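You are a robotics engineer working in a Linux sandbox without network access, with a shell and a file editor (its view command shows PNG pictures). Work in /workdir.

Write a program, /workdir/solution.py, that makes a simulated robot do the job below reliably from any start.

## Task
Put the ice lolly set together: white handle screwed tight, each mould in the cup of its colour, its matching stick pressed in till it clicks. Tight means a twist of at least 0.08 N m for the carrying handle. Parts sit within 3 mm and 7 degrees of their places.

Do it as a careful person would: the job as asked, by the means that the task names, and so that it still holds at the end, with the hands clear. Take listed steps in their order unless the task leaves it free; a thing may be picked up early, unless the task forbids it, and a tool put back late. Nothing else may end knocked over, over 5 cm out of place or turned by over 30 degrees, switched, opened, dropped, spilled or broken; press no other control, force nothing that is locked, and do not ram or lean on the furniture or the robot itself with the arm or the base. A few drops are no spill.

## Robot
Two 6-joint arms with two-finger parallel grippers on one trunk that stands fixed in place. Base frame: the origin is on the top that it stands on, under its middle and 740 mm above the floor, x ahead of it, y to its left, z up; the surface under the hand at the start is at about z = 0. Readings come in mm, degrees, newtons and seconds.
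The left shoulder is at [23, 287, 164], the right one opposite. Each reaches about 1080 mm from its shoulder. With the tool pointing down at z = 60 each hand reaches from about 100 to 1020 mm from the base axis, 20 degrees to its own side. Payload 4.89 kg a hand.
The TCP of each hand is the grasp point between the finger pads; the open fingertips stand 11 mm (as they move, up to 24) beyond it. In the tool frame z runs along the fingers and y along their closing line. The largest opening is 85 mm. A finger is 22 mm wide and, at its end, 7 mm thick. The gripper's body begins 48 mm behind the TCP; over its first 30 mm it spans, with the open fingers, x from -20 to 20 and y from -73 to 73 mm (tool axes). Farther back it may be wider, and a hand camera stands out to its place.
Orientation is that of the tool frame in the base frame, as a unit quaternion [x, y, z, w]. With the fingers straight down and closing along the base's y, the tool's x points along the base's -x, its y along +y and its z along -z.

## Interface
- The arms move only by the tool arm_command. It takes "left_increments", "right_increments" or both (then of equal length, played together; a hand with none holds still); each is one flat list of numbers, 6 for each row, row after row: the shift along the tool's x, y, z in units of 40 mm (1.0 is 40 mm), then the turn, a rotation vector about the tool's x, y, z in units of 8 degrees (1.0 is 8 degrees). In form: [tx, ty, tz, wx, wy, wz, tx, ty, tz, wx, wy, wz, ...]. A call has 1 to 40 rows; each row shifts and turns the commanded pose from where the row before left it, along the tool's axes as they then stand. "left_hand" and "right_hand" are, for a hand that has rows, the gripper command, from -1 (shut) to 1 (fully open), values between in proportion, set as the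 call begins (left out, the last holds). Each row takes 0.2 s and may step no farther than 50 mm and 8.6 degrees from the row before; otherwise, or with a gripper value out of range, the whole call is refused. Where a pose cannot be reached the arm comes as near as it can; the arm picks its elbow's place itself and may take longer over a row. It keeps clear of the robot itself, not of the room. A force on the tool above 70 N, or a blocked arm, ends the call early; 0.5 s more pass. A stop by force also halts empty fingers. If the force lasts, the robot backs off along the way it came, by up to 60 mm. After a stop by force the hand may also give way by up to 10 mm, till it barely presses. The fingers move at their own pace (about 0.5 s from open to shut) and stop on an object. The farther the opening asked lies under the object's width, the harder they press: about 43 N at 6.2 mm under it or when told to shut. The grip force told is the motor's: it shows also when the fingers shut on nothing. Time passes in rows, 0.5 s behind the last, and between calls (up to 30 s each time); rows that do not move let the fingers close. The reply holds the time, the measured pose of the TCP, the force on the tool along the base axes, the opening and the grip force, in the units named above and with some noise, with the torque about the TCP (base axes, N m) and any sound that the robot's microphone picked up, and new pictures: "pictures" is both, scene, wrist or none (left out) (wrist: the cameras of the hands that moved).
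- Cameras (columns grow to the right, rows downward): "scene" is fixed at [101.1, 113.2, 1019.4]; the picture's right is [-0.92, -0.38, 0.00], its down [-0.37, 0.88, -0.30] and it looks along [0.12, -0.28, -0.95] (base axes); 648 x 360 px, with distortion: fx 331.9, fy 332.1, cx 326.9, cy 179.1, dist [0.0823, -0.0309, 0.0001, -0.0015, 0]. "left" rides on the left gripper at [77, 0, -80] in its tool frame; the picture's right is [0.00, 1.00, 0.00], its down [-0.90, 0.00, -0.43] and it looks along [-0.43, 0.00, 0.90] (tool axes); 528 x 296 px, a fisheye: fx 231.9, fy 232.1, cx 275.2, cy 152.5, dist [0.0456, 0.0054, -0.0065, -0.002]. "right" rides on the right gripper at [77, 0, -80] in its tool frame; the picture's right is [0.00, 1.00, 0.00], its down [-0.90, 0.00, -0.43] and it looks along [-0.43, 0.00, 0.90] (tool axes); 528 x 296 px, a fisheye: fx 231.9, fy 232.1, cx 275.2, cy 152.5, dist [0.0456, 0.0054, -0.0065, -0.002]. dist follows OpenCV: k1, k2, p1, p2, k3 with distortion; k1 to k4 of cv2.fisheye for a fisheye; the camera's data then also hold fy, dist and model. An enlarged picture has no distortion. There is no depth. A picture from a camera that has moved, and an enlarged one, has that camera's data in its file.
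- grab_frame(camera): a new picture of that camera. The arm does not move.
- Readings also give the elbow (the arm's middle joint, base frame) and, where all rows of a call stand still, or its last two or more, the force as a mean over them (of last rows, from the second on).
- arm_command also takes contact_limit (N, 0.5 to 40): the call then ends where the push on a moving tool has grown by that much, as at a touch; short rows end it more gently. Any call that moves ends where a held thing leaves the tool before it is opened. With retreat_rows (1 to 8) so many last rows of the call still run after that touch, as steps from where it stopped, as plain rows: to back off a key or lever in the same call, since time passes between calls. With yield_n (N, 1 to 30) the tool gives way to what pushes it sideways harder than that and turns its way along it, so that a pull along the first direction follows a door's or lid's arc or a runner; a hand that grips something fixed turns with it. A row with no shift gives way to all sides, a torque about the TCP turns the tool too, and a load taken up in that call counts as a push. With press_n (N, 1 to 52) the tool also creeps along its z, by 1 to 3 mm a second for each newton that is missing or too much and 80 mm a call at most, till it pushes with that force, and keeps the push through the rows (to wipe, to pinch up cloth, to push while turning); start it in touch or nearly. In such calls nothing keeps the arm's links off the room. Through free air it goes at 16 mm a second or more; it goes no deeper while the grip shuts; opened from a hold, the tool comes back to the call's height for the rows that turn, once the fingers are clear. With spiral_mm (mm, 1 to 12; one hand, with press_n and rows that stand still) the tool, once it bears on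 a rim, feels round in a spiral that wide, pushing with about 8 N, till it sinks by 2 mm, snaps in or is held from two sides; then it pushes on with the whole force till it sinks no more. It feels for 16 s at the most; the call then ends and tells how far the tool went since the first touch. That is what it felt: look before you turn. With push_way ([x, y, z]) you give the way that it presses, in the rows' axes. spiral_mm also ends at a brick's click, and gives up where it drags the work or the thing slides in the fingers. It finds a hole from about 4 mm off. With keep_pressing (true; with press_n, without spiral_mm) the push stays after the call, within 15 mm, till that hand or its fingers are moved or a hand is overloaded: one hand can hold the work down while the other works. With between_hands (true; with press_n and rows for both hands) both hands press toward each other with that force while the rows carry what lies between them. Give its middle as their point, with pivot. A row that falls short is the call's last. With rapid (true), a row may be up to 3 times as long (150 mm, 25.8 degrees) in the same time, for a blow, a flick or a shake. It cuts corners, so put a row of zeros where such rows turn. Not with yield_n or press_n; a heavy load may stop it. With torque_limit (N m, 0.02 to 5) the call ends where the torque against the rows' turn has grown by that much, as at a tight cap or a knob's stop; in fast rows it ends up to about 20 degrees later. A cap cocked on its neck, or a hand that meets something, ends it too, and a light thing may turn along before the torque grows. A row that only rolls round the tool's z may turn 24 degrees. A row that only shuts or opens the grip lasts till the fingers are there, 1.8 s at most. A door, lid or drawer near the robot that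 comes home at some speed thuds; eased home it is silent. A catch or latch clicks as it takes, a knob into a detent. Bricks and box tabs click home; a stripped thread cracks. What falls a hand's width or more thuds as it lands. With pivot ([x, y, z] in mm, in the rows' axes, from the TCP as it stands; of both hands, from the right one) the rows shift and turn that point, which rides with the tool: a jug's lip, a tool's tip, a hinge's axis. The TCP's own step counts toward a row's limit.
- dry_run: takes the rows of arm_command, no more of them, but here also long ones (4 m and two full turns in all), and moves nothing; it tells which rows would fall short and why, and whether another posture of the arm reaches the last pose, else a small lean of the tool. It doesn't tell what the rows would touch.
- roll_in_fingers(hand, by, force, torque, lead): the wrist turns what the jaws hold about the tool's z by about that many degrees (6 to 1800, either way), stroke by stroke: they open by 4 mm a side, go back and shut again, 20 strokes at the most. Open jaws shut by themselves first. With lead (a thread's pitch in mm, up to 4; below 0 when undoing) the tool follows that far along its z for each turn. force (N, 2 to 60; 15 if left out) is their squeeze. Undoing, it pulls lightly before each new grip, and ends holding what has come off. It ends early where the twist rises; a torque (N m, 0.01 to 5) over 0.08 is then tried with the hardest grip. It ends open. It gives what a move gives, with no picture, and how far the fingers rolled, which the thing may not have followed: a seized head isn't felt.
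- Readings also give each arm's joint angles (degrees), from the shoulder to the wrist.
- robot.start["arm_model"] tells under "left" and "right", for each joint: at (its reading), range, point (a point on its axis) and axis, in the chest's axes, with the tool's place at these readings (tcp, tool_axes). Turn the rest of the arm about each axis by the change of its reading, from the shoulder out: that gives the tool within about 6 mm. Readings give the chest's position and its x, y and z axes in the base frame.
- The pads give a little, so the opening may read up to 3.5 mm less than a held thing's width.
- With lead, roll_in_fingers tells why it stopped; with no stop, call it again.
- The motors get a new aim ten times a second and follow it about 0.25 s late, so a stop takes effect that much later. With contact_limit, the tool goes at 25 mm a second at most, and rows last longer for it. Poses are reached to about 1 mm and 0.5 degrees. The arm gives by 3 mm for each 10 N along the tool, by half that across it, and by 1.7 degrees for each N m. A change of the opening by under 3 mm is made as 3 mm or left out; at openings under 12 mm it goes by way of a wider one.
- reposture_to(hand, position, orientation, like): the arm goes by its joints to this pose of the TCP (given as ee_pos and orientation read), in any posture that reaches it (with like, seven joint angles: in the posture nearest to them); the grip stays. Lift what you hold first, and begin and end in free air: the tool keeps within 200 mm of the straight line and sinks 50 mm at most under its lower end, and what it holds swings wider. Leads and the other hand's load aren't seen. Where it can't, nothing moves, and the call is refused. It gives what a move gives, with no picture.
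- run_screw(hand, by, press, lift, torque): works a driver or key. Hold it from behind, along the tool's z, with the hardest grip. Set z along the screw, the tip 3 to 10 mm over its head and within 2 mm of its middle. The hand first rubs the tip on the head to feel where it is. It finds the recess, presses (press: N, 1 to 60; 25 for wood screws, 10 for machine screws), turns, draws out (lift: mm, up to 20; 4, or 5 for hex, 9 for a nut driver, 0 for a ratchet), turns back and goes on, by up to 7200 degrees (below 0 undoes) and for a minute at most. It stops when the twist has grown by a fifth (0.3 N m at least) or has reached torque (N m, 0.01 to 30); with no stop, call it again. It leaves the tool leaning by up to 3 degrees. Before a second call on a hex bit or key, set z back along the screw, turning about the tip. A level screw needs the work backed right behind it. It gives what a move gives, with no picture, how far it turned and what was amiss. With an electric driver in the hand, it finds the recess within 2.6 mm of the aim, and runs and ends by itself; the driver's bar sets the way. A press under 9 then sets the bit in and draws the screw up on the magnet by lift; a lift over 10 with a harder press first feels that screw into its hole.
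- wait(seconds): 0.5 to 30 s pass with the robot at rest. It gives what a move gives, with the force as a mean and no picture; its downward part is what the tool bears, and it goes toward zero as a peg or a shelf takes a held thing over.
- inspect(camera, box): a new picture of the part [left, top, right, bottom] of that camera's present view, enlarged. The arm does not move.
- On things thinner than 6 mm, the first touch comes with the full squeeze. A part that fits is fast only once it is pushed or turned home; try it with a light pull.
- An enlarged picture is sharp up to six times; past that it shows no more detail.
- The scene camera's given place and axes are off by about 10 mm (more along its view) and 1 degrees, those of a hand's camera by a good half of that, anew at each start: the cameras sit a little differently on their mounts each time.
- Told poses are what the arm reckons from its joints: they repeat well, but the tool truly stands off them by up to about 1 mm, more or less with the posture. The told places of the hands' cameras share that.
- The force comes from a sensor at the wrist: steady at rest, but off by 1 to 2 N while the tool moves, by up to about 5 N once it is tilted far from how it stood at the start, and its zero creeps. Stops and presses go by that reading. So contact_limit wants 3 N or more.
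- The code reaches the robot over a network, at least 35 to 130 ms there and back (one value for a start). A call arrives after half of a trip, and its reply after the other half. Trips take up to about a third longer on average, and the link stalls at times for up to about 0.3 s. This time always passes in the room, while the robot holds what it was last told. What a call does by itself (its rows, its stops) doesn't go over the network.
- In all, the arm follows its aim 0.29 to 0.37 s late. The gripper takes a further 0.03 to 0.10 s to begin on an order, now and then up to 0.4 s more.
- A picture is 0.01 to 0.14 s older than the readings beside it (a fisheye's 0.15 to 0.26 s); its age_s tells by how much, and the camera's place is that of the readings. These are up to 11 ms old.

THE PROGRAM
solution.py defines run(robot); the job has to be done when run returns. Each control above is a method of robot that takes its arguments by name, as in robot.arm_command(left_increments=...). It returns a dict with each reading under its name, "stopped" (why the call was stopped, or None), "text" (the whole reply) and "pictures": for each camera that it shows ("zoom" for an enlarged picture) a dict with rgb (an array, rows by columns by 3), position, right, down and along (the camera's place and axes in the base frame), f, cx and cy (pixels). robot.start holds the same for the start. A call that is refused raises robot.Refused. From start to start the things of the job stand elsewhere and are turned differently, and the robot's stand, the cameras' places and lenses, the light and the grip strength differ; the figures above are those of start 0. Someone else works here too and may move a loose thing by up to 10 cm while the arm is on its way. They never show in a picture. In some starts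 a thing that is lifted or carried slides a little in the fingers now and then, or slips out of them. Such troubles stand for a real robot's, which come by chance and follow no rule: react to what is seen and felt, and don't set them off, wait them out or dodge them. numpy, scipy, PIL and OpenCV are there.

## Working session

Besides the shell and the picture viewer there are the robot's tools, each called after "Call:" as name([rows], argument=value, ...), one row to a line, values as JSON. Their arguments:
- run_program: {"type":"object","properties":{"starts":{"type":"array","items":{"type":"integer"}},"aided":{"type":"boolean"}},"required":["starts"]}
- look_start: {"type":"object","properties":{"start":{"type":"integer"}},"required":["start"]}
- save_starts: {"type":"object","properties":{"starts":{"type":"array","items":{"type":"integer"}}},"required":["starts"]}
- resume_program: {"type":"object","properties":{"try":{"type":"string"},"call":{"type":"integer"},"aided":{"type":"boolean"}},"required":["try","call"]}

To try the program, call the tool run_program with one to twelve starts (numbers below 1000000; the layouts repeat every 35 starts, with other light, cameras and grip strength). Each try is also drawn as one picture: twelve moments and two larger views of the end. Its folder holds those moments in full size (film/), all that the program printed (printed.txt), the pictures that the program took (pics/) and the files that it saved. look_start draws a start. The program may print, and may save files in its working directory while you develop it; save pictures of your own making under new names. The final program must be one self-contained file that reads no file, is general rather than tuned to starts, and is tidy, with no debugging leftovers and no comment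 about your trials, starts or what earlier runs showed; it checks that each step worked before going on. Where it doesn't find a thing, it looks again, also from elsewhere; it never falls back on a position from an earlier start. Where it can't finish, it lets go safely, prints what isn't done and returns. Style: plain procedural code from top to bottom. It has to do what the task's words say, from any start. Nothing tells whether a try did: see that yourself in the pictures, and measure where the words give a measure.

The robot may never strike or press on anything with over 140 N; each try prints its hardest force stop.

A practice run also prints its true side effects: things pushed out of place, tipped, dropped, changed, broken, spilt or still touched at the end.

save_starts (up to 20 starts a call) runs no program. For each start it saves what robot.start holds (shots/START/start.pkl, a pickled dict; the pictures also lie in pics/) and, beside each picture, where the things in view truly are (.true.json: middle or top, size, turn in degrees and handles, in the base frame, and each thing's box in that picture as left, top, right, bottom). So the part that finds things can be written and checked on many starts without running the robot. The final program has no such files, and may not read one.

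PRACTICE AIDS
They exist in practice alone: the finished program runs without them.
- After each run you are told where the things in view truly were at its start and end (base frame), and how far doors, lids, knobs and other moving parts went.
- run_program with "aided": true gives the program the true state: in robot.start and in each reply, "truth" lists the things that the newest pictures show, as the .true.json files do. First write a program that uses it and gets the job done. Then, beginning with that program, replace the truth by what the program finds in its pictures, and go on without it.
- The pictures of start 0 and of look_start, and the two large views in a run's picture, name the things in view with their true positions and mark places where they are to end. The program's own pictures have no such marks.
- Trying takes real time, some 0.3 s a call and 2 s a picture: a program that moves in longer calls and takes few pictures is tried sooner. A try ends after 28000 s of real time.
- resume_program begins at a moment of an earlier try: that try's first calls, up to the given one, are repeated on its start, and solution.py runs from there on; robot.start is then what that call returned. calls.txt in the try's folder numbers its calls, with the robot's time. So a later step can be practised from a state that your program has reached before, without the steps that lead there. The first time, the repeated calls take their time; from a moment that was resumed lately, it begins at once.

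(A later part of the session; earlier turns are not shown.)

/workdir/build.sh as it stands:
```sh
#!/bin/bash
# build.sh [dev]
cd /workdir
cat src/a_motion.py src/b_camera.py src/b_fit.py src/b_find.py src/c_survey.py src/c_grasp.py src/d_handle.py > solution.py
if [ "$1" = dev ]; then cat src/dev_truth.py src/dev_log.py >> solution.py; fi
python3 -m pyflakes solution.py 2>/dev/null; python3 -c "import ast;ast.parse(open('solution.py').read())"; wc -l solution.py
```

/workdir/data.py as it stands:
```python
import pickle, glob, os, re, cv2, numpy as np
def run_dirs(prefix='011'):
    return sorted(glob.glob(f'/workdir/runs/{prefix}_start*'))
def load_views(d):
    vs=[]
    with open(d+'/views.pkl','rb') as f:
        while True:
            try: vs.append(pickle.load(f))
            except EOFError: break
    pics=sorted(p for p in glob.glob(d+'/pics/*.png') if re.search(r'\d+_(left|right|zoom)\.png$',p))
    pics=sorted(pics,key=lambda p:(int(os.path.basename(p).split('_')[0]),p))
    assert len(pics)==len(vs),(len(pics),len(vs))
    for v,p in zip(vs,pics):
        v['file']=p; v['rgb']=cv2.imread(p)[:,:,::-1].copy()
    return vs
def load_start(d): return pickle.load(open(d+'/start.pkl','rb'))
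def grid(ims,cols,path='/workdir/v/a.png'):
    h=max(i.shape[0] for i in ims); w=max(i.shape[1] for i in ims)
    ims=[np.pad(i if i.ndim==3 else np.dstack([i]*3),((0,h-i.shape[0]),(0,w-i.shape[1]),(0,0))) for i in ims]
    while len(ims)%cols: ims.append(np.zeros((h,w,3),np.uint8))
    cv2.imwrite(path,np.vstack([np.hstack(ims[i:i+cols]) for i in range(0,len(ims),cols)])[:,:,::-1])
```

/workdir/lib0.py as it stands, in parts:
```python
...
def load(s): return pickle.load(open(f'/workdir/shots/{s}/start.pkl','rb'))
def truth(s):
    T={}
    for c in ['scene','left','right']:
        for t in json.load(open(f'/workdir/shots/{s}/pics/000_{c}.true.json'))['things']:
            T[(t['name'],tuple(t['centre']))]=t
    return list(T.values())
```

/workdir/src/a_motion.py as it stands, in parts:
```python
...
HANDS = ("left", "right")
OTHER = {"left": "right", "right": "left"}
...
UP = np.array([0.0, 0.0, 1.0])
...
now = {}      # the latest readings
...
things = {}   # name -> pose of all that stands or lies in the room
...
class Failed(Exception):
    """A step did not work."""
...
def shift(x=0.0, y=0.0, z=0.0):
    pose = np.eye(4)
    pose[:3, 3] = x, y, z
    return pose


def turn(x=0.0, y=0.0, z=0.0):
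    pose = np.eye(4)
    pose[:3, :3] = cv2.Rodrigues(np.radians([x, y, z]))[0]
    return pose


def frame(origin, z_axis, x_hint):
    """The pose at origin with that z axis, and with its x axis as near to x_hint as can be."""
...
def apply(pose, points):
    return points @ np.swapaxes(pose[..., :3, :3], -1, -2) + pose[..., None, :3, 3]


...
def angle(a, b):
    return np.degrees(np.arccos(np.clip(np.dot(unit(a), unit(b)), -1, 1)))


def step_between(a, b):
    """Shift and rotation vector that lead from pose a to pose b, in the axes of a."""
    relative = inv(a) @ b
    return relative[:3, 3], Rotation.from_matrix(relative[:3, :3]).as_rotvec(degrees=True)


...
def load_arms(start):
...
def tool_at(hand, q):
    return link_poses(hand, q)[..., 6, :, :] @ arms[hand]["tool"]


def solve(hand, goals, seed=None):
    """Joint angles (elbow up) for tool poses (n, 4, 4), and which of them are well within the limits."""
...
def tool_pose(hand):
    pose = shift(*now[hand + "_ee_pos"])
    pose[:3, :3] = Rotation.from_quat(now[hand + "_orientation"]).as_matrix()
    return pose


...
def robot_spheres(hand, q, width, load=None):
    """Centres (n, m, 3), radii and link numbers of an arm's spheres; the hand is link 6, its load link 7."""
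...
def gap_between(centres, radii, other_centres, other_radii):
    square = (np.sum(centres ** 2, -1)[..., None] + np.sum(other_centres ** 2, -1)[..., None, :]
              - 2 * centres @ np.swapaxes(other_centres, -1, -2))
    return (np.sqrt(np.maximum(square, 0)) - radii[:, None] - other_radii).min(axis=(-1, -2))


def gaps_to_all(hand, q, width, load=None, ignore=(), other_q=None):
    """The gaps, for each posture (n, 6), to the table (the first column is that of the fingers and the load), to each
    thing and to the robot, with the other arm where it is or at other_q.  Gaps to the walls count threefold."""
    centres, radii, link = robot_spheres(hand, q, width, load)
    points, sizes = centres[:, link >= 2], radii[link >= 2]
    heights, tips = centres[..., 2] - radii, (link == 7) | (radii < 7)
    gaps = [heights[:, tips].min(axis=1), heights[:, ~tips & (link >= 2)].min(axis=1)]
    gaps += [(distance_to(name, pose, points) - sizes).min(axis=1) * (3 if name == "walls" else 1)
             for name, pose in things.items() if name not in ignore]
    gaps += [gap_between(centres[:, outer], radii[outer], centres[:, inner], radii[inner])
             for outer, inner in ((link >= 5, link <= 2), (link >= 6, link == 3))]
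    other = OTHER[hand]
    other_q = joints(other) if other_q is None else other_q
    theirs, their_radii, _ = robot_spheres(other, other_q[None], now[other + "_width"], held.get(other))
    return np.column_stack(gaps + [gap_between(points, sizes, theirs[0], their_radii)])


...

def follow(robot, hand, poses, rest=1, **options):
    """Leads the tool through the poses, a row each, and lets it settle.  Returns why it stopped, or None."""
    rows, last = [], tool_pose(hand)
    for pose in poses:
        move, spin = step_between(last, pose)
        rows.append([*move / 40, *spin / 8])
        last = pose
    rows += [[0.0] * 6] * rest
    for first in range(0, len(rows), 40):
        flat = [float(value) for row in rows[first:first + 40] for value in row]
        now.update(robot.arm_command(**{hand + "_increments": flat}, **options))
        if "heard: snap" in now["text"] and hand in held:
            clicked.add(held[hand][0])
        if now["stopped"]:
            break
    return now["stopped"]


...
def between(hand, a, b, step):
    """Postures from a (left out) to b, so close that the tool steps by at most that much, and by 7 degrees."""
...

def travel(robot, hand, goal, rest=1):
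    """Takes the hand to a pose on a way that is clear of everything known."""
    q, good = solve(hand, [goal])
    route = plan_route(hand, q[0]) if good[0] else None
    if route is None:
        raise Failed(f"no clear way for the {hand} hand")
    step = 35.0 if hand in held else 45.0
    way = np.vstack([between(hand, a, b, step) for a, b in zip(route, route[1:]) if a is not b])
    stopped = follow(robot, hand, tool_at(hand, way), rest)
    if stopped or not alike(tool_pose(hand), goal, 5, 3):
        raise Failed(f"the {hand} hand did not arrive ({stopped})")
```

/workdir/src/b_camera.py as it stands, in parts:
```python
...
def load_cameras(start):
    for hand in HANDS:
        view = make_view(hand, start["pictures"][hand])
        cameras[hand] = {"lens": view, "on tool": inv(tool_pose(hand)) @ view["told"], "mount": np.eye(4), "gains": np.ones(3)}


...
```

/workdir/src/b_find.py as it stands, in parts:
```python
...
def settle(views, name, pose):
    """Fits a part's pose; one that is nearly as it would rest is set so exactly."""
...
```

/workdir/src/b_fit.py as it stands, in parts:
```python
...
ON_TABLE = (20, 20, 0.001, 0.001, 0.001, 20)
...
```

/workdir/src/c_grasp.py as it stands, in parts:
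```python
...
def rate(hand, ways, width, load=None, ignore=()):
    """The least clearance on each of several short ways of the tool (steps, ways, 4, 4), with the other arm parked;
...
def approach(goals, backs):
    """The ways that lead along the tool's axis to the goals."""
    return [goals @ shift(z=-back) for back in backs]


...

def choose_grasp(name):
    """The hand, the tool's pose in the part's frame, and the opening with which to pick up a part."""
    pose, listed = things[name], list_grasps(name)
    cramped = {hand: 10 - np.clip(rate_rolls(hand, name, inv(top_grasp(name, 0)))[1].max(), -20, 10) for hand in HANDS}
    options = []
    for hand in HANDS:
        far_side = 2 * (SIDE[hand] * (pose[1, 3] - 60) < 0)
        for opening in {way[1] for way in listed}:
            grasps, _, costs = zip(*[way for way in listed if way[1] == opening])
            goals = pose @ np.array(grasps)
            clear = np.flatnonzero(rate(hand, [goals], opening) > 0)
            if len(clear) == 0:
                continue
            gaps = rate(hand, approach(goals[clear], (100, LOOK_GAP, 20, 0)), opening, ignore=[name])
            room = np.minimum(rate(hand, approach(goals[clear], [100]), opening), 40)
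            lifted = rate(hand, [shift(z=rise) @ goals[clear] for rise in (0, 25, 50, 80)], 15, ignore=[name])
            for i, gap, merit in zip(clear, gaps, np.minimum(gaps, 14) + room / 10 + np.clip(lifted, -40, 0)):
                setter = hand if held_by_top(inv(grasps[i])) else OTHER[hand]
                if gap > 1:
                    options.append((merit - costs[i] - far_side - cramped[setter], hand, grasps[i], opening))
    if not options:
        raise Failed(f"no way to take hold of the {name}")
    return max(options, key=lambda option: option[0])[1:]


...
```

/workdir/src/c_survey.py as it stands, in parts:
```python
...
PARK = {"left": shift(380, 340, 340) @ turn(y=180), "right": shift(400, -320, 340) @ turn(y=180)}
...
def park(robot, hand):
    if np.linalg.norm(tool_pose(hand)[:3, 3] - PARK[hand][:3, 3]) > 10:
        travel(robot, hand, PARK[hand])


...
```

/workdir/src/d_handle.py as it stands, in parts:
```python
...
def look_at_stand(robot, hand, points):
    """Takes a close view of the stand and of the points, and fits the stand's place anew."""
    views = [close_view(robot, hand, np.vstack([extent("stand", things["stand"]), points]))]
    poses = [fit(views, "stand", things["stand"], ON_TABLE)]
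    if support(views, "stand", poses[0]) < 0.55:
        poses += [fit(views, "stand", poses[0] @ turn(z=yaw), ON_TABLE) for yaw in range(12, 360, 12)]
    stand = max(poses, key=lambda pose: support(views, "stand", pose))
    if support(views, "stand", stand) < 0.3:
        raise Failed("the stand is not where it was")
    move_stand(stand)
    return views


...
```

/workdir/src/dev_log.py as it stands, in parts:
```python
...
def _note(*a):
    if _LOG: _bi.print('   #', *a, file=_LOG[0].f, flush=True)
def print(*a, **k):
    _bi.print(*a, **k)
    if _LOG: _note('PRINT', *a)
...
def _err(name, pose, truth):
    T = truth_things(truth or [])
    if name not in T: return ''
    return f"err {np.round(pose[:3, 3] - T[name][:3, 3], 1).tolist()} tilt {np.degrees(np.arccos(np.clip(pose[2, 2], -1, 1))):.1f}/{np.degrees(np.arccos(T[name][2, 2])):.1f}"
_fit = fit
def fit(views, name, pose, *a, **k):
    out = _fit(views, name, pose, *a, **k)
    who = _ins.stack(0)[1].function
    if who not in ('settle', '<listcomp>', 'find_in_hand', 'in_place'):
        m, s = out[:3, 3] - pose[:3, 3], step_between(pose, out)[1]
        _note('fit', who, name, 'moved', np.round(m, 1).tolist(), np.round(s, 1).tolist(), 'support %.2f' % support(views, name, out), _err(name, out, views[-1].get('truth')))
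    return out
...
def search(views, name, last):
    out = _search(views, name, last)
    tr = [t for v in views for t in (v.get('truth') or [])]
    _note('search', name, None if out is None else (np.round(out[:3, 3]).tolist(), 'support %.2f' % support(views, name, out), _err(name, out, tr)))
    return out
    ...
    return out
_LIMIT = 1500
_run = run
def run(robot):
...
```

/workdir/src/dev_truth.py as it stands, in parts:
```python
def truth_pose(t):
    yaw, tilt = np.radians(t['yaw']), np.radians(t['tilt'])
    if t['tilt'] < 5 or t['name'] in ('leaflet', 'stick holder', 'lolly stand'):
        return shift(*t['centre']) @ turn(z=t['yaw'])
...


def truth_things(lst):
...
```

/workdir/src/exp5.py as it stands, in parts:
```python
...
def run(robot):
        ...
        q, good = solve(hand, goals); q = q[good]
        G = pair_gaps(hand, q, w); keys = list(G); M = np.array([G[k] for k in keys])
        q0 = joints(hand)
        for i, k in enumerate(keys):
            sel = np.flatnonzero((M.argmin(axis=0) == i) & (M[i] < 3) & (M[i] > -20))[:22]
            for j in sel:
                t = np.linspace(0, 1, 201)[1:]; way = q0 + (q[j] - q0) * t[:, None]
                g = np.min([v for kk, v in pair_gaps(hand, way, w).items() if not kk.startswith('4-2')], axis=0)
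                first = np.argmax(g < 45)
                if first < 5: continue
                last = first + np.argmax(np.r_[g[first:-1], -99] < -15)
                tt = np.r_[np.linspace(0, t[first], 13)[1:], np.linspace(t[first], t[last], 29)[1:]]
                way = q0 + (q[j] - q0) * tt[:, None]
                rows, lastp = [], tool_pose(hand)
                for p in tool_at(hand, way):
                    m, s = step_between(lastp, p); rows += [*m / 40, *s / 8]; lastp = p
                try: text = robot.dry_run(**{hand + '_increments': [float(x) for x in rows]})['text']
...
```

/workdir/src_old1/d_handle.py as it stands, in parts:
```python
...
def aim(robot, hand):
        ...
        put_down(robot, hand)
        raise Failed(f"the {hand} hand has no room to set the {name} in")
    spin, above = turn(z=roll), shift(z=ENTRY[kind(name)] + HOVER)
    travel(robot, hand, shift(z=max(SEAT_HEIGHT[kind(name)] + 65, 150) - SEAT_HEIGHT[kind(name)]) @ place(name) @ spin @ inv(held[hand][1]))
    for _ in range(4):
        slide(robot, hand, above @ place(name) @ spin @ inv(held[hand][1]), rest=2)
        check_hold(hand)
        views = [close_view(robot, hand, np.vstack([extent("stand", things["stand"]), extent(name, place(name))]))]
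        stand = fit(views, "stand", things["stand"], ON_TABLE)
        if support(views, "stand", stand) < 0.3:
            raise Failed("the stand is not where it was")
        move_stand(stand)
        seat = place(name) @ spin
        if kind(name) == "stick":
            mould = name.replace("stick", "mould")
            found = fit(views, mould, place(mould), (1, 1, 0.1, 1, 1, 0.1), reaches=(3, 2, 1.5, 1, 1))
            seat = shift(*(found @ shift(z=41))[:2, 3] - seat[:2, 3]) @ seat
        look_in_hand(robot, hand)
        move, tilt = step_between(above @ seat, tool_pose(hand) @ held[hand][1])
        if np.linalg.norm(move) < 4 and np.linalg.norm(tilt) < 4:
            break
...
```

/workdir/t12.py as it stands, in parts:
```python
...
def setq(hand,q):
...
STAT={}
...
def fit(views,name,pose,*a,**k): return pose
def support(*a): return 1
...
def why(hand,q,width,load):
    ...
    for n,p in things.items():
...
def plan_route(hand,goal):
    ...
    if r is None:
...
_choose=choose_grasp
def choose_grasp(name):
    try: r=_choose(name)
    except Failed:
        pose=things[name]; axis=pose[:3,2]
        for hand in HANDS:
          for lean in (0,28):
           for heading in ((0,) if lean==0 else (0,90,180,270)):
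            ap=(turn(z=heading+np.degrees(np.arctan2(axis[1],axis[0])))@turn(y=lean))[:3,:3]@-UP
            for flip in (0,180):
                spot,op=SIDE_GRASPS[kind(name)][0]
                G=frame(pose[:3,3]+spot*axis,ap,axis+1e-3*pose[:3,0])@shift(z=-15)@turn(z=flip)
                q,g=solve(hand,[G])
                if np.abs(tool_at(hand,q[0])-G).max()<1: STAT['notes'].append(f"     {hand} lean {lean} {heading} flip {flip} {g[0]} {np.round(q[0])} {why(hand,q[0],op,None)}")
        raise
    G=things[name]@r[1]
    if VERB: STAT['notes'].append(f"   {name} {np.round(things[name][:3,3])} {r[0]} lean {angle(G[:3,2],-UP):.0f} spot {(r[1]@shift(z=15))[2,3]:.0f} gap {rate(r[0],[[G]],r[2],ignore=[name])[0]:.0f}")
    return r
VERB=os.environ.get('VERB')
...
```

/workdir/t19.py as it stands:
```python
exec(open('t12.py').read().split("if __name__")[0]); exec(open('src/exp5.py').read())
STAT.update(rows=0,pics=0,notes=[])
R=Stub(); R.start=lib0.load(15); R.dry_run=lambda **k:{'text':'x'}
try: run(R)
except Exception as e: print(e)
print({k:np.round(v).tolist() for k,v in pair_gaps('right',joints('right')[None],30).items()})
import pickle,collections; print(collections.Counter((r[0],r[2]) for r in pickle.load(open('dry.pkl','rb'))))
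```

```bash
cd /workdir; sed -i 's/first = np.argmax(g < 45)/first = np.argmax(g < 41)/' src/exp5.py; python3 t19.py;  cat src/a_motion.py src/b_camera.py src/b_fit.py src/b_find.py src/c_survey.py src/c_grasp.py src/exp5.py > solution.py
```

```text
532
x
{'6-0': [295.0], '6-1': [283.0], '6-2': [262.0], '6-3': [43.0], '5-0': [359.0], '5-1': [349.0], '5-2': [253.0], '4-0': [374.0], '4-1': [366.0], 'hand-ohand': [523.0], 'hand-oarm': [552.0], 'arm-ohand': [552.0], 'arm-oarm': [370.0], 'post': [170.0]}
Counter({('right', '6-1'): 44, ('right', 'hand-ohand'): 44, ('right', 'hand-oarm'): 44, ('right', 'arm-ohand'): 44, ('right', 'arm-oarm'): 44, ('right', 'post'): 44, ('right', '6-0'): 38, ('right', '6-3'): 37, ('left', '6-1'): 22, ('left', 'hand-ohand'): 22, ('left', 'hand-oarm'): 22, ('left', 'arm-ohand'): 22, ('left', 'arm-oarm'): 22, ('left', 'post'): 22, ('left', '6-0'): 16, ('right', '6-2'): 15, ('left', '6-3'): 13, ('left', '6-2'): 12, ('right', '5-1'): 4, ('left', '5-1'): 1})
```

Call:
run_program(starts=[120], aided=true)

```text
start 120: the program ran to its end; ended at 106 s after 540 calls; force stops 0; side effects: none; picture: runs/017_start120/film.png
truly, at the start (base frame, mm): lolly stand middle [300.0, 15.0, 19.0], turned -90.0 degrees; yellow lolly mould middle [142.0, 10.0, 41.0], turned -44.0 degrees; green lolly mould middle [460.0, 66.0, 41.0], turned -32.0 degrees; orange lolly mould middle [271.0, 204.0, 41.0], turned -43.0 degrees; pink lolly mould middle [307.0, 341.0, 41.0], turned 19.0 degrees; blue lolly mould middle [85.0, 188.0, 41.0], turned 41.0 degrees; purple lolly mould middle [398.0, 150.0, 41.0], turned -45.0 degrees; carrying handle middle [457.0, -85.0, 16.0], turned -139.0 degrees; yellow lolly stick middle [123.0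, -135.0, 24.0], turned 164.0 degrees; green lolly stick middle [119.0, -246.0, 24.0], turned 145.0 degrees; orange lolly stick middle [287.0, -157.0, 57.0], turned -89.0 degrees; pink lolly stick middle [456.0, -277.0, 24.0], turned -167.0 degrees; blue lolly stick middle [328.0, -330.0, 23.0], turned 180.0 degrees; purple lolly stick middle [209.0, -343.0, 24.0], turned -71.0 degrees; leaflet middle [615.0, 26.0, 133.0], turned -90.0 degrees; stick holder middle [287.0, -193.0, 31.0], turned -89.0 degrees
truly, at the end (base frame, mm): lolly stand middle [300.0, 15.0, 19.0], turned -90.0 degrees; yellow lolly mould middle [142.0, 10.0, 41.0], turned -44.0 degrees; green lolly mould middle [460.0, 66.0, 41.0], turned -32.0 degrees; orange lolly mould middle [271.0, 204.0, 41.0], turned -43.0 degrees; pink lolly mould middle [307.0, 341.0, 41.0], turned 19.0 degrees; blue lolly mould middle [85.0, 188.0, 41.0], turned 41.0 degrees; purple lolly mould middle [398.0, 150.0, 41.0], turned -45.0 degrees; carrying handle middle [457.0, -85.0, 16.0], turned -139.0 degrees; yellow lolly stick middle [123.0, -135.0, 24.0], turned 164.0 degrees; green lolly stick middle [119.0, -246.0, 24.0], turned 145.0 degrees; orange lolly stick middle [287.0, -157.0, 57.0], turned -89.0 degrees; pink lolly stick middle [456.0, -277.0, 24.0], turned -167.0 degrees; blue lolly stick middle [328.0, -330.0, 23.0], turned 180.0 degrees; purple lolly stick middle [209.0, -343.0, 24.0], turned -71.0 degrees; small lemon half middle [350.0, 410.0, 18.0], turned -90.0 degrees; stick holder middle [287.0, -193.0, 31.0], turned -89.0 degrees
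533
right hand would fall short: row 32, 33, 34, 35, 36, 37, 38, 39, 40 (row 32: the arm would meet the robot's body; short by 6.0 mm and 2.0 degrees; no clear posture reaches the last pose from here)
```

```bash
cd /workdir; cat > t20.py <<'E'
import pickle,re,collections,numpy as np
res=pickle.load(open('runs/017_start120/dry.pkl','rb'))
D=collections.defaultdict(list); why=collections.Counter(); free=collections.defaultdict(list)
for hand,w,k,way,G,text in res:
    m=re.search(r'\(row (\d+): ([^;]*);',text); keys=list(G); M=np.array([G[x] for x in keys])
    if not m: free[keys[M[:,-1].argmin()]].append(round(M[:,-1].min())); why[text[:50]]+=1; continue
    i=int(m[1])-1; why[m[2]]+=1
    j=M[:,i].argmin(); D[(m[2][:28],keys[j])].append(round(M[j,i]))
print(why)
for k,v in sorted(D.items()): print(k,len(v),np.percentile(v,[0,10,50,90,97,100]).round().tolist())
for k,v in free.items(): print('free',k,len(v),min(v),max(v))
E
python3 t20.py
```

```text
Counter({'every row is in reach': 244, 'the arm would meet the other arm': 162, "the arm would meet the robot's body": 127})
('the arm would meet the other', '6-3') 1 [-12.0, -12.0, -12.0, -12.0, -12.0, -12.0]
('the arm would meet the other', 'arm-oarm') 45 [-17.0, -16.0, -8.0, 6.0, 14.0, 26.0]
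('the arm would meet the other', 'arm-ohand') 46 [-13.0, -11.0, -7.0, -4.0, -3.0, -2.0]
('the arm would meet the other', 'hand-oarm') 60 [-10.0, -4.0, 6.0, 16.0, 19.0, 24.0]
('the arm would meet the other', 'hand-ohand') 3 [-18.0, -17.0, -14.0, -14.0, -14.0, -14.0]
('the arm would meet the other', 'post') 7 [-7.0, -3.0, 6.0, 13.0, 14.0, 15.0]
('the arm would meet the robot', '5-1') 2 [12.0, 13.0, 15.0, 17.0, 18.0, 18.0]
('the arm would meet the robot', '6-0') 33 [11.0, 13.0, 18.0, 27.0, 36.0, 36.0]
('the arm would meet the robot', '6-1') 62 [0.0, 7.0, 14.0, 22.0, 24.0, 33.0]
('the arm would meet the robot', '6-2') 7 [13.0, 16.0, 25.0, 27.0, 28.0, 28.0]
('the arm would meet the robot', '6-3') 10 [-16.0, -10.0, 8.0, 20.0, 24.0, 26.0]
('the arm would meet the robot', 'post') 13 [-13.0, -12.0, -6.0, 14.0, 15.0, 15.0]
free 6-1 25 -16 3
free 6-2 8 -15 1
free 6-3 37 -15 1
free 5-1 3 -12 2
free hand-ohand 73 -19 1
free hand-oarm 5 -5 3
free arm-ohand 21 -16 2
free arm-oarm 15 -16 3
free post 54 -19 2
free 6-0 3 -7 2
```

```bash
cd /workdir; cat > t21.py <<'E'
exec(open('dv.py').read()); import lib0,pickle
st=lib0.load(15); now.update(st); load_arms(st)
res=pickle.load(open('runs/017_start120/dry.pkl','rb'))
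Z=[15,0,-20,-40,-60,-80,-100,-120,-140,-160,-190,-220]
pts=np.array([(0,0,z) for z in Z]+[(80,0,-98),(0,50,-50),(0,-50,-50)],float)
def feat(hand,q):
    c,r,link=robot_spheres(hand,q,30); P=apply(tool_at(hand,q),pts)
    d=np.linalg.norm(P[:,:,None]-c[:,None],axis=3)-r
    return np.stack([d[:,:,link==b].min(axis=2) for b in (0,1,2,3)],axis=1)
ok=[];bad=[];info=[]
for hand,w,k,way,G,text in res:
    m=re.search(r'\(row (\d+): ([^;]*);',text); i=int(m[1])-1 if m else 40
    F=feat(hand,way); ok.append(F[:i])
    if m and 'body' in m[2]: bad.append(F[i]); info.append((hand,w,k,np.round(way[i]).tolist(),re.search('short by[^;]*',text)[0]))
ok=np.vstack(ok); bad=np.array(bad); B=ok.min(axis=0)
np.set_printoptions(linewidth=200); print(Z); print(B.round())
ex=(bad-B).reshape(len(bad),-1); print(np.percentile(ex.min(axis=1),[0,10,50,75,90,100]).round())
import collections; print(collections.Counter(np.unravel_index(a,B.shape) for a in ex.argmin(axis=1)).most_common(12))
for e,inf in sorted(zip(ex.min(axis=1),info),reverse=True)[:8]: print(round(e),inf)
for r in res:
    if r[2]=='6-1' and 'every' in r[-1]: print(r[0],r[1],np.round(r[3][-1]),feat(r[0],r[3][-1:])[0,1].round()); 
E
python3 t21.py | sed 's/np.int64//g' | head -32
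```

```text
[15, 0, -20, -40, -60, -80, -100, -120, -140, -160, -190, -220]
[[ 19.  30.  46.  59.  67.  78.  86.  96. 108. 122. 133. 132.  48.  32.  32.]
 [-13.   0.  10.  24.  32.  38.  32.  30.  32.  38.  52.  72.   7.  19.   6.]
 [ -5.   8.  26.  39.  45.  55.  60.  56.  55.  58.  69.  86.  24.  34.  25.]
 [105.  98.  90.  84.  76.  69.  61.  56.  54.  54.  56.  55.   8.  39.  47.]]
[-9.  1.  1.  1.  1.  1.]
[(((3), (11)), 116), (((0), (14)), 3), (((0), (13)), 2), (((0), (3)), 1), (((0), (5)), 1), (((3), (13)), 1), (((3), (8)), 1), (((0), (4)), 1), (((3), (12)), 1)]
1 ('left', 48, '6-0', [-35.0, -59.0, 147.0, 85.0, 128.0, -106.0], 'short by 6.0 mm and 2.0 degrees')
1 ('left', 48, '6-1', [99.0, -41.0, 138.0, 74.0, 105.0, -89.0], 'short by 3.0 mm and 2.0 degrees')
1 ('left', 48, '6-0', [-20.0, -21.0, 148.0, 83.0, 135.0, -81.0], 'short by 3.0 mm and 1.0 degrees')
1 ('left', 48, '6-0', [-101.0, -50.0, 130.0, 57.0, 112.0, -93.0], 'short by 7.0 mm and 2.0 degrees')
1 ('left', 48, '6-0', [-51.0, -33.0, 130.0, 44.0, 124.0, -109.0], 'short by 9.0 mm and 5.0 degrees')
1 ('left', 48, '6-0', [91.0, -40.0, 143.0, 76.0, 120.0, -145.0], 'short by 4.0 mm and 4.0 degrees')
1 ('left', 48, '6-1', [-15.0, -77.0, 140.0, 56.0, 58.0, -144.0], 'short by 4.0 mm and 2.0 degrees')
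1 ('left', 48, '6-0', [-143.0, -19.0, 152.0, 104.0, 114.0, -55.0], 'short by 8.0 mm and 2.0 degrees')
right 30 [-104.  -46.  153.   95.   96.  -68.] [ 81.  75.  69.  66.  66.  69.  75.  84.  94. 106. 127. 150.  51.  20. 113.]
right 30 [-24. -71. 146.  79.  94.  72.] [ 30.  29.  31.  38.  47.  59.  73.  88. 104. 121. 148. 175.  60.  86.   6.]
right 30 [ 12.  -0. 143.  76.  89.  29.] [ 26.  28.  34.  44.  56.  70.  86. 102. 119. 137. 164. 192.  57.  70.  31.]
right 30 [-31. -57. 154. 100. 114.  45.] [ 88.  83.  79.  78.  79.  81.  86.  93. 102. 113. 130. 149.  24. 113.  45.]
right 30 [ -1. -89. 151.  81.  74.   0.] [ 42.  36.  30.  29.  32.  39.  49.  62.  76.  92. 116. 143.   7.  57.  26.]
right 30 [-31. -65. 140.  72.  97. -89.] [ 22.  27.  38.  51.  66.  82.  99. 117. 135. 153. 181. 210. 105.  33.  96.]
left 48 [ 16. -79. 158. 101.  86. -40.] [ 99.  91.  81.  74.  69.  67.  69.  73.  80.  89. 106. 126.   8. 103.  43.]
left 48 [ -37.  -49.  132.   41.  103. -152.] [ 15.  23.  37.  52.  69.  86. 103. 121. 139. 157. 185. 214.  95.  41.  81.]
left 48 [ 12. -67. 130.  52.  80.  31.] [ 13.  27.  46.  65.  85. 104. 124. 143. 163. 183. 213. 243. 146.  71.  91.]
left 48 [-55. -48. 126.  77.  88.  71.] [138. 146. 159. 173. 187. 202. 218. 235. 251. 268. 295. 321. 209. 149. 214.]
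left 48 [ -9. -52. 137.  64.  97.  15.] [  1.  12.  28.  45.  63.  81. 100. 119. 139. 158. 188. 217.  94.  56.  54.]
left 48 [-22. -46. 151.  88.  84. -38.] [ 58.  53.  48.  47.  50.  56.  65.  76.  89. 103. 127. 152.  13.  79.  26.]
left 48 [-31. -54. 146.  71.  70. -28.] [ 24.  21.  20.  24.  33.  44.  58.  73.  89. 106. 133. 160.  25.  29.  51.]
left 48 [-12. -74. 142.  73.  74. -82.] [ 30.  32.  38.  48.  60.  74.  90. 106. 123. 141. 168. 196.  65.  89.  33.]
left 48 [-78. -36. 153.  93. 113.  19.] [ 66.  62.  59.  60.  63.  67.  74.  83.  95. 107. 127. 148.   8.  50.  76.]
left 48 [  8. -68. 145.  82.  97. -84.] [ 47.  47.  50.  56.  66.  77.  90. 105. 120. 137. 162. 189.  90. 107.  20.]
right 85 [ -69.  -33.  134.   59.   96. -172.] [ -2.  11.  30.  49.  68.  87. 107. 127. 146. 166. 196. 226. 135.  63.  55.]
```

```bash
cd /workdir; python3 - <<'E'
def sub(f,a,b):
    s=open(f).read(); assert s.count(a)==1,(f,a,s.count(a)); open(f,'w').write(s.replace(a,b))
A='src/a_motion.py'
sub(A,'''    thing and to the robot, with the other arm where it is or at other_q.  Gaps to the walls count threefold."""''',
'''    thing and to the robot, with the other arm where it is or at other_q.  Gaps to the walls count threefold, and
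    those to the robot are less the margin that it keeps to itself."""''')
sub(A,'''    gaps += [gap_between(centres[:, outer], radii[outer], centres[:, inner], radii[inner])
''','''    gaps += [gap_between(centres[:, outer], radii[outer], centres[:, inner], radii[inner]) - 14
''')
sub(A,'''[gap_between(points, sizes, theirs[0], their_radii)])''','''[gap_between(points, sizes, theirs[0], their_radii) - 10])''')
sub(A,'''def follow(robot, hand, poses, rest=1, **options):
    """Leads the tool through the poses, a row each, and lets it settle.  Returns why it stopped, or None."""
    rows, last = [], tool_pose(hand)
    for pose in poses:
        move, spin = step_between(last, pose)
        rows.append([*move / 40, *spin / 8])
        last = pose
    rows += [[0.0] * 6] * rest
    for first in range(0, len(rows), 40):
        flat = [float(value) for row in rows[first:first + 40] for value in row]
        now.update(robot.arm_command(**{hand + "_increments": flat}, **options))
''','''def increments(hand, poses):
    """The rows that lead the tool through the poses, as one flat list."""
    steps = [step_between(a, b) for a, b in zip([tool_pose(hand), *poses], poses)]
    return [float(value) for move, spin in steps for value in (*move / 40, *spin / 8)]


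def in_reach(robot, hand, poses):
    """Whether the robot would let the tool go through the poses."""
    return "fall short" not in robot.dry_run(**{hand + "_increments": increments(hand, poses)})["text"]


def follow(robot, hand, poses, rest=1, **options):
    """Leads the tool through the poses, a row each, and lets it settle.  Returns why it stopped, or None."""
    rows = increments(hand, poses) + [0.0] * 6 * rest
    for first in range(0, len(rows), 240):
        now.update(robot.arm_command(**{hand + "_increments": rows[first:first + 240]}, **options))
''')
sub(A,'''def travel(robot, hand, goal, rest=1):
    """Takes the hand to a pose on a way that is clear of everything known."""
    q, good = solve(hand, [goal])
    route = plan_route(hand, q[0]) if good[0] else None
    if route is None:
        raise Failed(f"no clear way for the {hand} hand")
    step = 35.0 if hand in held else 45.0
    way = np.vstack([between(hand, a, b, step) for a, b in zip(route, route[1:]) if a is not b])
    stopped = follow(robot, hand, tool_at(hand, way), rest)
''','''def find_way(hand, goal):
    """The tool's poses, a row apart, on a way to the goal that is clear of everything known; none if there is no way."""
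    q, good = solve(hand, [goal])
    route = (good[0] and plan_route(hand, q[0])) or []
    step = 35.0 if hand in held else 45.0
    return [pose for a, b in zip(route, route[1:]) if a is not b for pose in tool_at(hand, between(hand, a, b, step))]


def travel(robot, hand, goal, rest=1):
    way = find_way(hand, goal)
    if not way:
        raise Failed(f"no clear way for the {hand} hand")
    stopped = follow(robot, hand, way, rest)
''')
G='src/c_grasp.py'
sub(G,'''def choose_grasp(name):
    """The hand, the tool's pose in the part's frame, and the opening with which to pick up a part."""''','''def rank_grasps(name):
    """The hand, the tool's pose in the part's frame and the opening for each way to pick up a part, the best first."""''')
sub(G,'''    if not options:
        raise Failed(f"no way to take hold of the {name}")
    return max(options, key=lambda option: option[0])[1:]
''','''    return [option[1:] for option in sorted(options, key=lambda option: -option[0])]


def choose_grasp(robot, name):
    """The best grasp that the arm can get to, and lift the part from."""
    for hand, grasp, opening in rank_grasps(name)[:40]:
        park(robot, OTHER[hand])
        goal = things[name] @ grasp
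        way = find_way(hand, goal @ shift(z=-100))
        onward = approach(goal, (100, 70, 40, 20, 0)) + [shift(z=rise) @ goal for rise in (20, 40, 70)]
        if way and in_reach(robot, hand, way[::len(way) // 25 + 1] + onward):
            return hand, grasp, opening
    raise Failed(f"no way to take hold of the {name}")
''')
H='src/d_handle.py'
sub(H,'''choose_grasp(name)
        park(robot, OTHER[hand])
''','''choose_grasp(robot, name)
''')
sub(H,'''    poses = [fit(views, "stand", things["stand"], ON_TABLE)]
    if support(views, "stand", poses[0]) < 0.55:
        poses += [fit(views, "stand", poses[0] @ turn(z=yaw), ON_TABLE) for yaw in range(12, 360, 12)]
    stand = max(poses, key=lambda pose: support(views, "stand", pose))
''','''    stand = fit(views, "stand", things["stand"], ON_TABLE)
    if support(views, "stand", stand) < 0.5:
        turned = [fit(views, "stand", stand @ turn(z=yaw), ON_TABLE) for yaw in range(15, 360, 15)]
        stand = max([stand] + turned, key=lambda pose: support(views, "stand", pose) + 0.06 * (pose is stand))
''')
D='src/dev_log.py'
sub(D,"""    return f"err {np.round(pose[:3, 3] - T[name][:3, 3], 1).tolist()} tilt""","""    if name == 'stand': return f"err {np.round(pose[:2, 3] - T[name][:2, 3], 1).tolist()} yaw {step_between(T[name], pose)[1][2]:.1f}"
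    return f"err {np.round(pose[:3, 3] - T[name][:3, 3], 1).tolist()} tilt""")
sub(D,"if who not in ('settle', '<listcomp>', 'find_in_hand', 'in_place'):","if who not in ('settle', '<listcomp>', 'find_in_hand', 'in_place', 'look_at_stand'):")
sub(D,"_LIMIT = 1500\n","""_LIMIT = 1700
_look_at_stand = look_at_stand
def look_at_stand(robot, hand, points):
    before = things['stand']; views = _look_at_stand(robot, hand, points); m, s = step_between(before, things['stand'])
    _note('stand moved', np.round(m[:2], 1).tolist(), '%.1f' % s[2], 'support %.2f' % support(views, 'stand', things['stand']), _err('stand', things['stand'], views[0].get('truth')))
    return views
""")
T='t12.py'
sub(T,"def choose_grasp(name):\n    try: r=_choose(name)","def in_reach(*a): return True\ndef choose_grasp(robot,name):\n    try: r=_choose(robot,name)")
sub(T,"    if VERB: STAT","    q=solve(r[0],[G])[0][0]; w=why(r[0],q,r[2],None); sg=gaps_to_all(r[0],q[None],r[2])[0,-3]+14\n    if sg<30 or angle(G[:3,2],-UP)>20: STAT['notes'].append(f'   tight {name} {np.round(things[name][:3,3])} {r[0]} lean {angle(G[:3,2],-UP):.0f} spot {(r[1]@shift(z=15))[2,3]:.0f} open {r[2]} self {sg:.0f} {w}')\n    if VERB: STAT")
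E
./build.sh dev; export OMP_NUM_THREADS=1 OPENBLAS_NUM_THREADS=1; timeout 570 python3 t12.py 15 1 19 0 2 3 5 6 7 8 9 10 11 12 13 14 16 17 18 20 21 22 2>&1 | cut -c1-200 | grep -v "missing \[\]"
```

```text
1518 solution.py
       tight green stick [ 119. -246.   24.] right lean 14 spot -28 open 30.0 self 17 [('holder', 4.6, 6), ('green stick', 9.2, 6)]
1 views [4, 4] missing ['holder'] sim 550 pics 66 cpu 35
       tight green mould [482. 306.  41.] left lean 20 spot 28 open 48 self 145 [('green mould', 5.7, 6), ('room', 15.2, 6)]
       tight orange stick [ 115. -189.   24.] right lean 42 spot -28 open 24.0 self 132 [('orange stick', 7.6, 6), ('holder', 21.2, 6)]
       tight blue mould [182. 301.  41.] left lean 10 spot 28 open 48 self 26 [('blue mould', 5.7, 6), ('self', 26.4, 0)]
       tight blue stick [  84. -207.   23.] right lean 42 spot -28 open 24.0 self 100 [('blue stick', 8.6, 6), ('holder', 13.5, 6)]
       tight green mould [230. 353.  41.] left lean 10 spot 28 open 48 self 29 [('green mould', 5.7, 6), ('room', 24.8, 6)]
       tight orange mould [172. 316.  41.] left lean 20 spot 28 open 48 self 35 [('orange mould', 5.7, 6), ('self', 35.3, 0)]
       tight green stick [ 259. -357.   24.] right lean 28 spot -28 open 24.0 self 31 [('green stick', 8.3, 6), ('holder', 17.1, 6)]
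6 views [4, 4] missing ['holder'] sim 563 pics 65 cpu 35
       tight orange stick [ 229. -324.   23.] right lean 14 spot -20 open 24.0 self 29 [('orange stick', 8.0, 6), ('self', 28.7, 0)]
       tight purple stick [ 118. -210.   24.] right lean 28 spot -28 open 24.0 self 80 [('purple stick', 9.7, 6), ('walls', 39.7, 2)]
7 views [4, 4] missing ['holder'] sim 593 pics 66 cpu 38
       tight purple stick [ 130. -258.   24.] right lean 28 spot -28 open 24.0 self 44 [('purple stick', 9.7, 6), ('self3', 43.3, 0)]
       tight pink stick [ 154. -222.   24.] left lean 28 spot -20 open 24.0 self 233 [('pink stick', 6.4, 6), ('purple stick', 8.8, 6)]
       tight orange mould [158. 271.  41.] left lean 10 spot 28 open 48 self 30 [('orange mould', 5.7, 6), ('self', 29.6, 0)]
       tight yellow stick [ 162. -265.   24.] right lean 14 spot -36 open 24.0 self 22 [('yellow stick', 9.0, 6), ('walls', 10.9, 2)]
       tight yellow stick [ 274. -362.   24.] right lean 14 spot -20 open 24.0 self 29 [('yellow stick', 7.4, 6), ('holder', 12.4, 6)]
12 views [4, 4] missing ['holder'] sim 579 pics 66 cpu 33
       tight yellow stick [  70. -187.   24.] right lean 28 spot -28 open 24.0 self 137 [('yellow stick', 7.9, 6), ('room', 34.5, 5)]
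       tight orange stick [  91. -263.   24.] right lean 42 spot -28 open 24.0 self 30 [('orange stick', 6.9, 6), ('purple stick', 17.2, 6)]
13 views [4, 4] missing ['yellow mould'] sim 577 pics 63 cpu 41
       tight white handle [153. 297.  16.] left lean 14 spot 12 open 32.0 self 22 [('pink mould', 4.9, 6), ('white handle', 8.8, 6)]
       tight orange stick [ 212. -315.   23.] right lean 14 spot -28 open 24.0 self 29 [('orange stick', 9.7, 6), ('self', 29.2, 0)]
       tight green stick [ 213. -352.   24.] right lean 28 spot -28 open 24.0 self 26 [('green stick', 9.7, 6), ('holder', 14.9, 6)]
17 views [4, 4] missing ['holder'] sim 592 pics 66 cpu 43
       tight green mould [191. 266.  41.] left lean 0 spot 28 open 48 self 29 [('green mould', 5.9, 6), ('self', 28.9, 0)]
      route left [ 67.  41.  63. 104.  90. -86.] [ 229. -332.  144.] [('room', 19.1, 2), ('other', 30.3, 0)] -> [ -25.  -14.  150.   95.   36. -136.] [340. 187. 122.] [('room', 38.4, 4), ('self3', 43.
         direct [5, -9, -19, -25, -25, -18, -6, -15, -21, -18, -8, 6, 17, 26, 29, 29, 29, 29, 24, 14, 8, 8, 6, 3, 7, 18, 21, 17, 17, 23, 29, 29, 29, 29, 29, 2, -10, 13, 29, 29] [('other', -15.4, 0), (
    FAIL blue stick [ 212. -341.   23.] no clear way for the left hand ['one', 'assemble', 'hand_over', 'meet', 'travel']
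20 views [4, 4] missing ['holder'] sim 613 pics 67 cpu 42
       tight pink mould [220. 302.  41.] left lean 0 spot 28 open 48 self 26 [('pink mould', 5.9, 6), ('self', 26.1, 0)]
       tight green stick [ 135. -213.   24.] right lean 28 spot -36 open 24.0 self 139 [('green stick', 9.7, 6), ('self3', 43.3, 0)]
       tight purple stick [176.  -5.  24.] left lean 28 spot -28 open 24.0 self 259 [('purple stick', 9.7, 6), ('purple mould', 18.3, 6)]
21 views [4, 4] missing ['holder'] sim 600 pics 67 cpu 40
       tight pink mould [145. 293.  41.] left lean 20 spot 28 open 48 self 34 [('pink mould', 5.7, 6), ('purple mould', 31.2, 6)]
       tight yellow stick [ 151. -230.   24.] right lean 28 spot -28 open 24.0 self 60 [('yellow stick', 8.3, 6), ('orange stick', 33.7, 6)]
       tight green stick [ 133. -147.   24.] right lean 28 spot -28 open 24.0 self 56 [('green stick', 9.7, 6), ('self3', 43.3, 0)]
       tight blue stick [ 158. -281.   24.] right lean 28 spot -28 open 24.0 self 24 [('blue stick', 9.7, 6), ('holder', 10.8, 6)]
```

```bash
cd /workdir; export OMP_NUM_THREADS=1 OPENBLAS_NUM_THREADS=1; cat > t22.py <<'E'
import sys
exec(open('t12.py').read().split("if __name__")[0])
s=int(sys.argv[1]); name=sys.argv[2]
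st=lib0.load(s); now.clear(); now.update(st); load_arms(st); load_cameras(st)
T=truth_things(lib0.truth(s)); things.update(room=np.eye(4), walls=shift(760,min(-540,json.load(open('edges.json'))[str(s)])-7))
things.update({k:v for k,v in T.items() if k in('holder','stand','leaflet',name)})
if len(sys.argv)>3: things[name]=truth_pose(dict(name=name,centre=[float(a) for a in sys.argv[3:6]],yaw=float(sys.argv[6]),tilt=109))
pose=things[name]; axis=pose[:3,2]; print(np.round(pose[:3,3]),np.round(axis,2),things['walls'][1,3])
rng=np.random.default_rng(0); N=6000
par=np.column_stack([rng.uniform(0,70,N),rng.uniform(0,360,N),rng.choice([-38,-28,-20,-12,22,30,38],N),rng.choice([0,180],N),rng.uniform(-35,35,N)])
G=np.array([frame(pose[:3,3]+sp*axis,(turn(z=h)@turn(y=l))[:3,:3]@-UP,axis+1e-3*pose[:3,0])@shift(z=-15)@turn(z=f+sk) for l,h,sp,f,sk in par])
for hand in HANDS:
    setq(OTHER[hand],solve(OTHER[hand],[PARK[OTHER[hand]]])[0][0])
    ok=np.flatnonzero(rate(hand,[G],30)>0)
    if not len(ok): print(hand,'none'); continue
    g=np.minimum(rate(hand,approach(G[ok],(100,40,20,0)),30,ignore=[name]),rate(hand,[shift(z=r)@G[ok] for r in (0,25,50,80)],15,ignore=[name]))
    for i in np.argsort(-g)[:8]: q=solve(hand,G[ok[i]][None])[0][0]; print(hand,round(g[i],1),np.round(par[ok[i]]).tolist(),np.round(q).tolist(),why(hand,q,30,None))
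E
python3 t22.py 15 "green stick"; python3 t22.py 15 "green stick" 141 -253 23 133
```

```text
[ 119. -246.   24.] [-0.77  0.54 -0.33] -547.0
left -30.8 [61.0, 344.0, -38.0, 180.0, 25.0] [58.0, 60.0, 50.0, 57.0, 54.0, 114.0] [('holder', 1.1, 6), ('green stick', 8.5, 6)]
left -1000.0 [59.0, 320.0, -12.0, 180.0, -18.0] [65.0, 69.0, 31.0, 44.0, 69.0, -125.0] [('green stick', 3.7, 6), ('holder', 5.5, 6)]
left -1000.0 [55.0, 312.0, -20.0, 180.0, -29.0] [66.0, 71.0, 26.0, 43.0, 75.0, -101.0] [('room', 4.0, 2), ('green stick', 5.7, 6)]
left -1000.0 [57.0, 317.0, -28.0, 180.0, -27.0] [65.0, 71.0, 25.0, 42.0, 71.0, -113.0] [('holder', 4.5, 6), ('green stick', 7.8, 6)]
left -1000.0 [56.0, 316.0, -12.0, 180.0, -29.0] [66.0, 69.0, 31.0, 45.0, 72.0, -107.0] [('holder', 1.0, 6), ('green stick', 2.5, 6)]
right 20.0 [50.0, 94.0, -28.0, 180.0, -33.0] [57.0, 5.0, 140.0, 101.0, 117.0, -108.0] [('green stick', 3.1, 6), ('table', 20.0, 6)]
right 18.3 [49.0, 99.0, -20.0, 0.0, -16.0] [61.0, 4.0, 141.0, 103.0, 118.0, 92.0] [('green stick', 3.1, 6), ('holder', 18.8, 6)]
right 12.1 [58.0, 91.0, -28.0, 0.0, -29.0] [58.0, 12.0, 136.0, 94.0, 118.0, 78.0] [('green stick', 3.4, 6), ('table', 12.1, 6)]
right 12.1 [46.0, 89.0, -20.0, 180.0, -19.0] [55.0, 3.0, 141.0, 103.0, 114.0, -97.0] [('green stick', 2.4, 6), ('holder', 12.4, 6)]
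right 10.8 [58.0, 97.0, -20.0, 0.0, -15.0] [62.0, 12.0, 136.0, 96.0, 119.0, 96.0] [('green stick', 1.7, 6), ('table', 11.0, 6)]
right 10.5 [57.0, 94.0, -12.0, 180.0, -4.0] [62.0, 13.0, 135.0, 95.0, 116.0, -74.0] [('green stick', 0.1, 6), ('table', 10.5, 6)]
right 9.4 [49.0, 94.0, -12.0, 0.0, -3.0] [60.0, 5.0, 139.0, 102.0, 115.0, 103.0] [('green stick', 1.4, 6), ('holder', 9.6, 6)]
right 9.3 [59.0, 95.0, -20.0, 180.0, -6.0] [62.0, 13.0, 135.0, 95.0, 118.0, -76.0] [('green stick', 5.0, 6), ('holder', 9.6, 6)]
[ 141. -253.   23.] [-0.64  0.69 -0.33] -547.0
left -2.7 [44.0, 15.0, -38.0, 180.0, 29.0] [56.0, 42.0, 84.0, 108.0, 49.0, 131.0] [('holder', 1.0, 6), ('green stick', 4.1, 6)]
left -7.6 [34.0, 347.0, -28.0, 180.0, 29.0] [62.0, 46.0, 70.0, 92.0, 65.0, 146.0] [('holder', 0.3, 6), ('green stick', 5.7, 6)]
left -16.4 [53.0, 356.0, -28.0, 180.0, 30.0] [57.0, 51.0, 66.0, 79.0, 51.0, 112.0] [('holder', 0.6, 6), ('green stick', 4.3, 6)]
left -17.0 [54.0, 358.0, -38.0, 0.0, -3.0] [56.0, 52.0, 65.0, 78.0, 49.0, -36.0] [('holder', 0.7, 6), ('green stick', 9.5, 6)]
left -30.1 [40.0, 345.0, -28.0, 180.0, 26.0] [61.0, 50.0, 64.0, 83.0, 62.0, 140.0] [('holder', 1.7, 6), ('green stick', 5.9, 6)]
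left -31.8 [55.0, 354.0, -38.0, 180.0, -4.0] [57.0, 54.0, 60.0, 72.0, 51.0, 142.0] [('holder', 3.1, 6), ('green stick', 9.5, 6)]
left -33.2 [53.0, 354.0, -38.0, 180.0, 3.0] [57.0, 53.0, 61.0, 75.0, 52.0, 139.0] [('holder', 4.4, 6), ('green stick', 9.2, 6)]
left -40.6 [46.0, 348.0, -38.0, 0.0, 11.0] [59.0, 53.0, 60.0, 77.0, 58.0, -35.0] [('holder', 3.6, 6), ('green stick', 8.6, 6)]
right 6.0 [47.0, 352.0, -38.0, 180.0, 29.0] [-4.0, -4.0, 145.0, 94.0, 87.0, -82.0] [('green stick', 6.1, 6), ('holder', 10.3, 6)]
right 4.6 [37.0, 357.0, -38.0, 180.0, 31.0] [-0.0, -14.0, 148.0, 98.0, 88.0, -84.0] [('green stick', 4.6, 6), ('holder', 6.4, 6)]
right 3.5 [58.0, 348.0, -38.0, 180.0, -5.0] [-7.0, 5.0, 142.0, 90.0, 86.0, -106.0] [('holder', 3.7, 6), ('green stick', 9.4, 6)]
right 2.9 [46.0, 348.0, -38.0, 0.0, 11.0] [-7.0, -6.0, 147.0, 94.0, 86.0, 75.0] [('holder', 3.6, 6), ('green stick', 8.6, 6)]
right 1.3 [53.0, 354.0, -38.0, 180.0, 3.0] [-3.0, 2.0, 142.0, 91.0, 87.0, -100.0] [('holder', 4.4, 6), ('green stick', 9.3, 6)]
right 0.9 [37.0, 6.0, -38.0, 0.0, 28.0] [5.0, -11.0, 147.0, 99.0, 91.0, 98.0] [('holder', 2.3, 6), ('green stick', 4.9, 6)]
right 0.2 [36.0, 5.0, -38.0, 180.0, 26.0] [5.0, -12.0, 147.0, 99.0, 91.0, -85.0] [('holder', 0.3, 6), ('green stick', 5.3, 6)]
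right 0.0 [51.0, 347.0, -28.0, 0.0, 14.0] [-6.0, -2.0, 146.0, 93.0, 85.0, 84.0] [('holder', 1.4, 6), ('green stick', 7.8, 6)]
```

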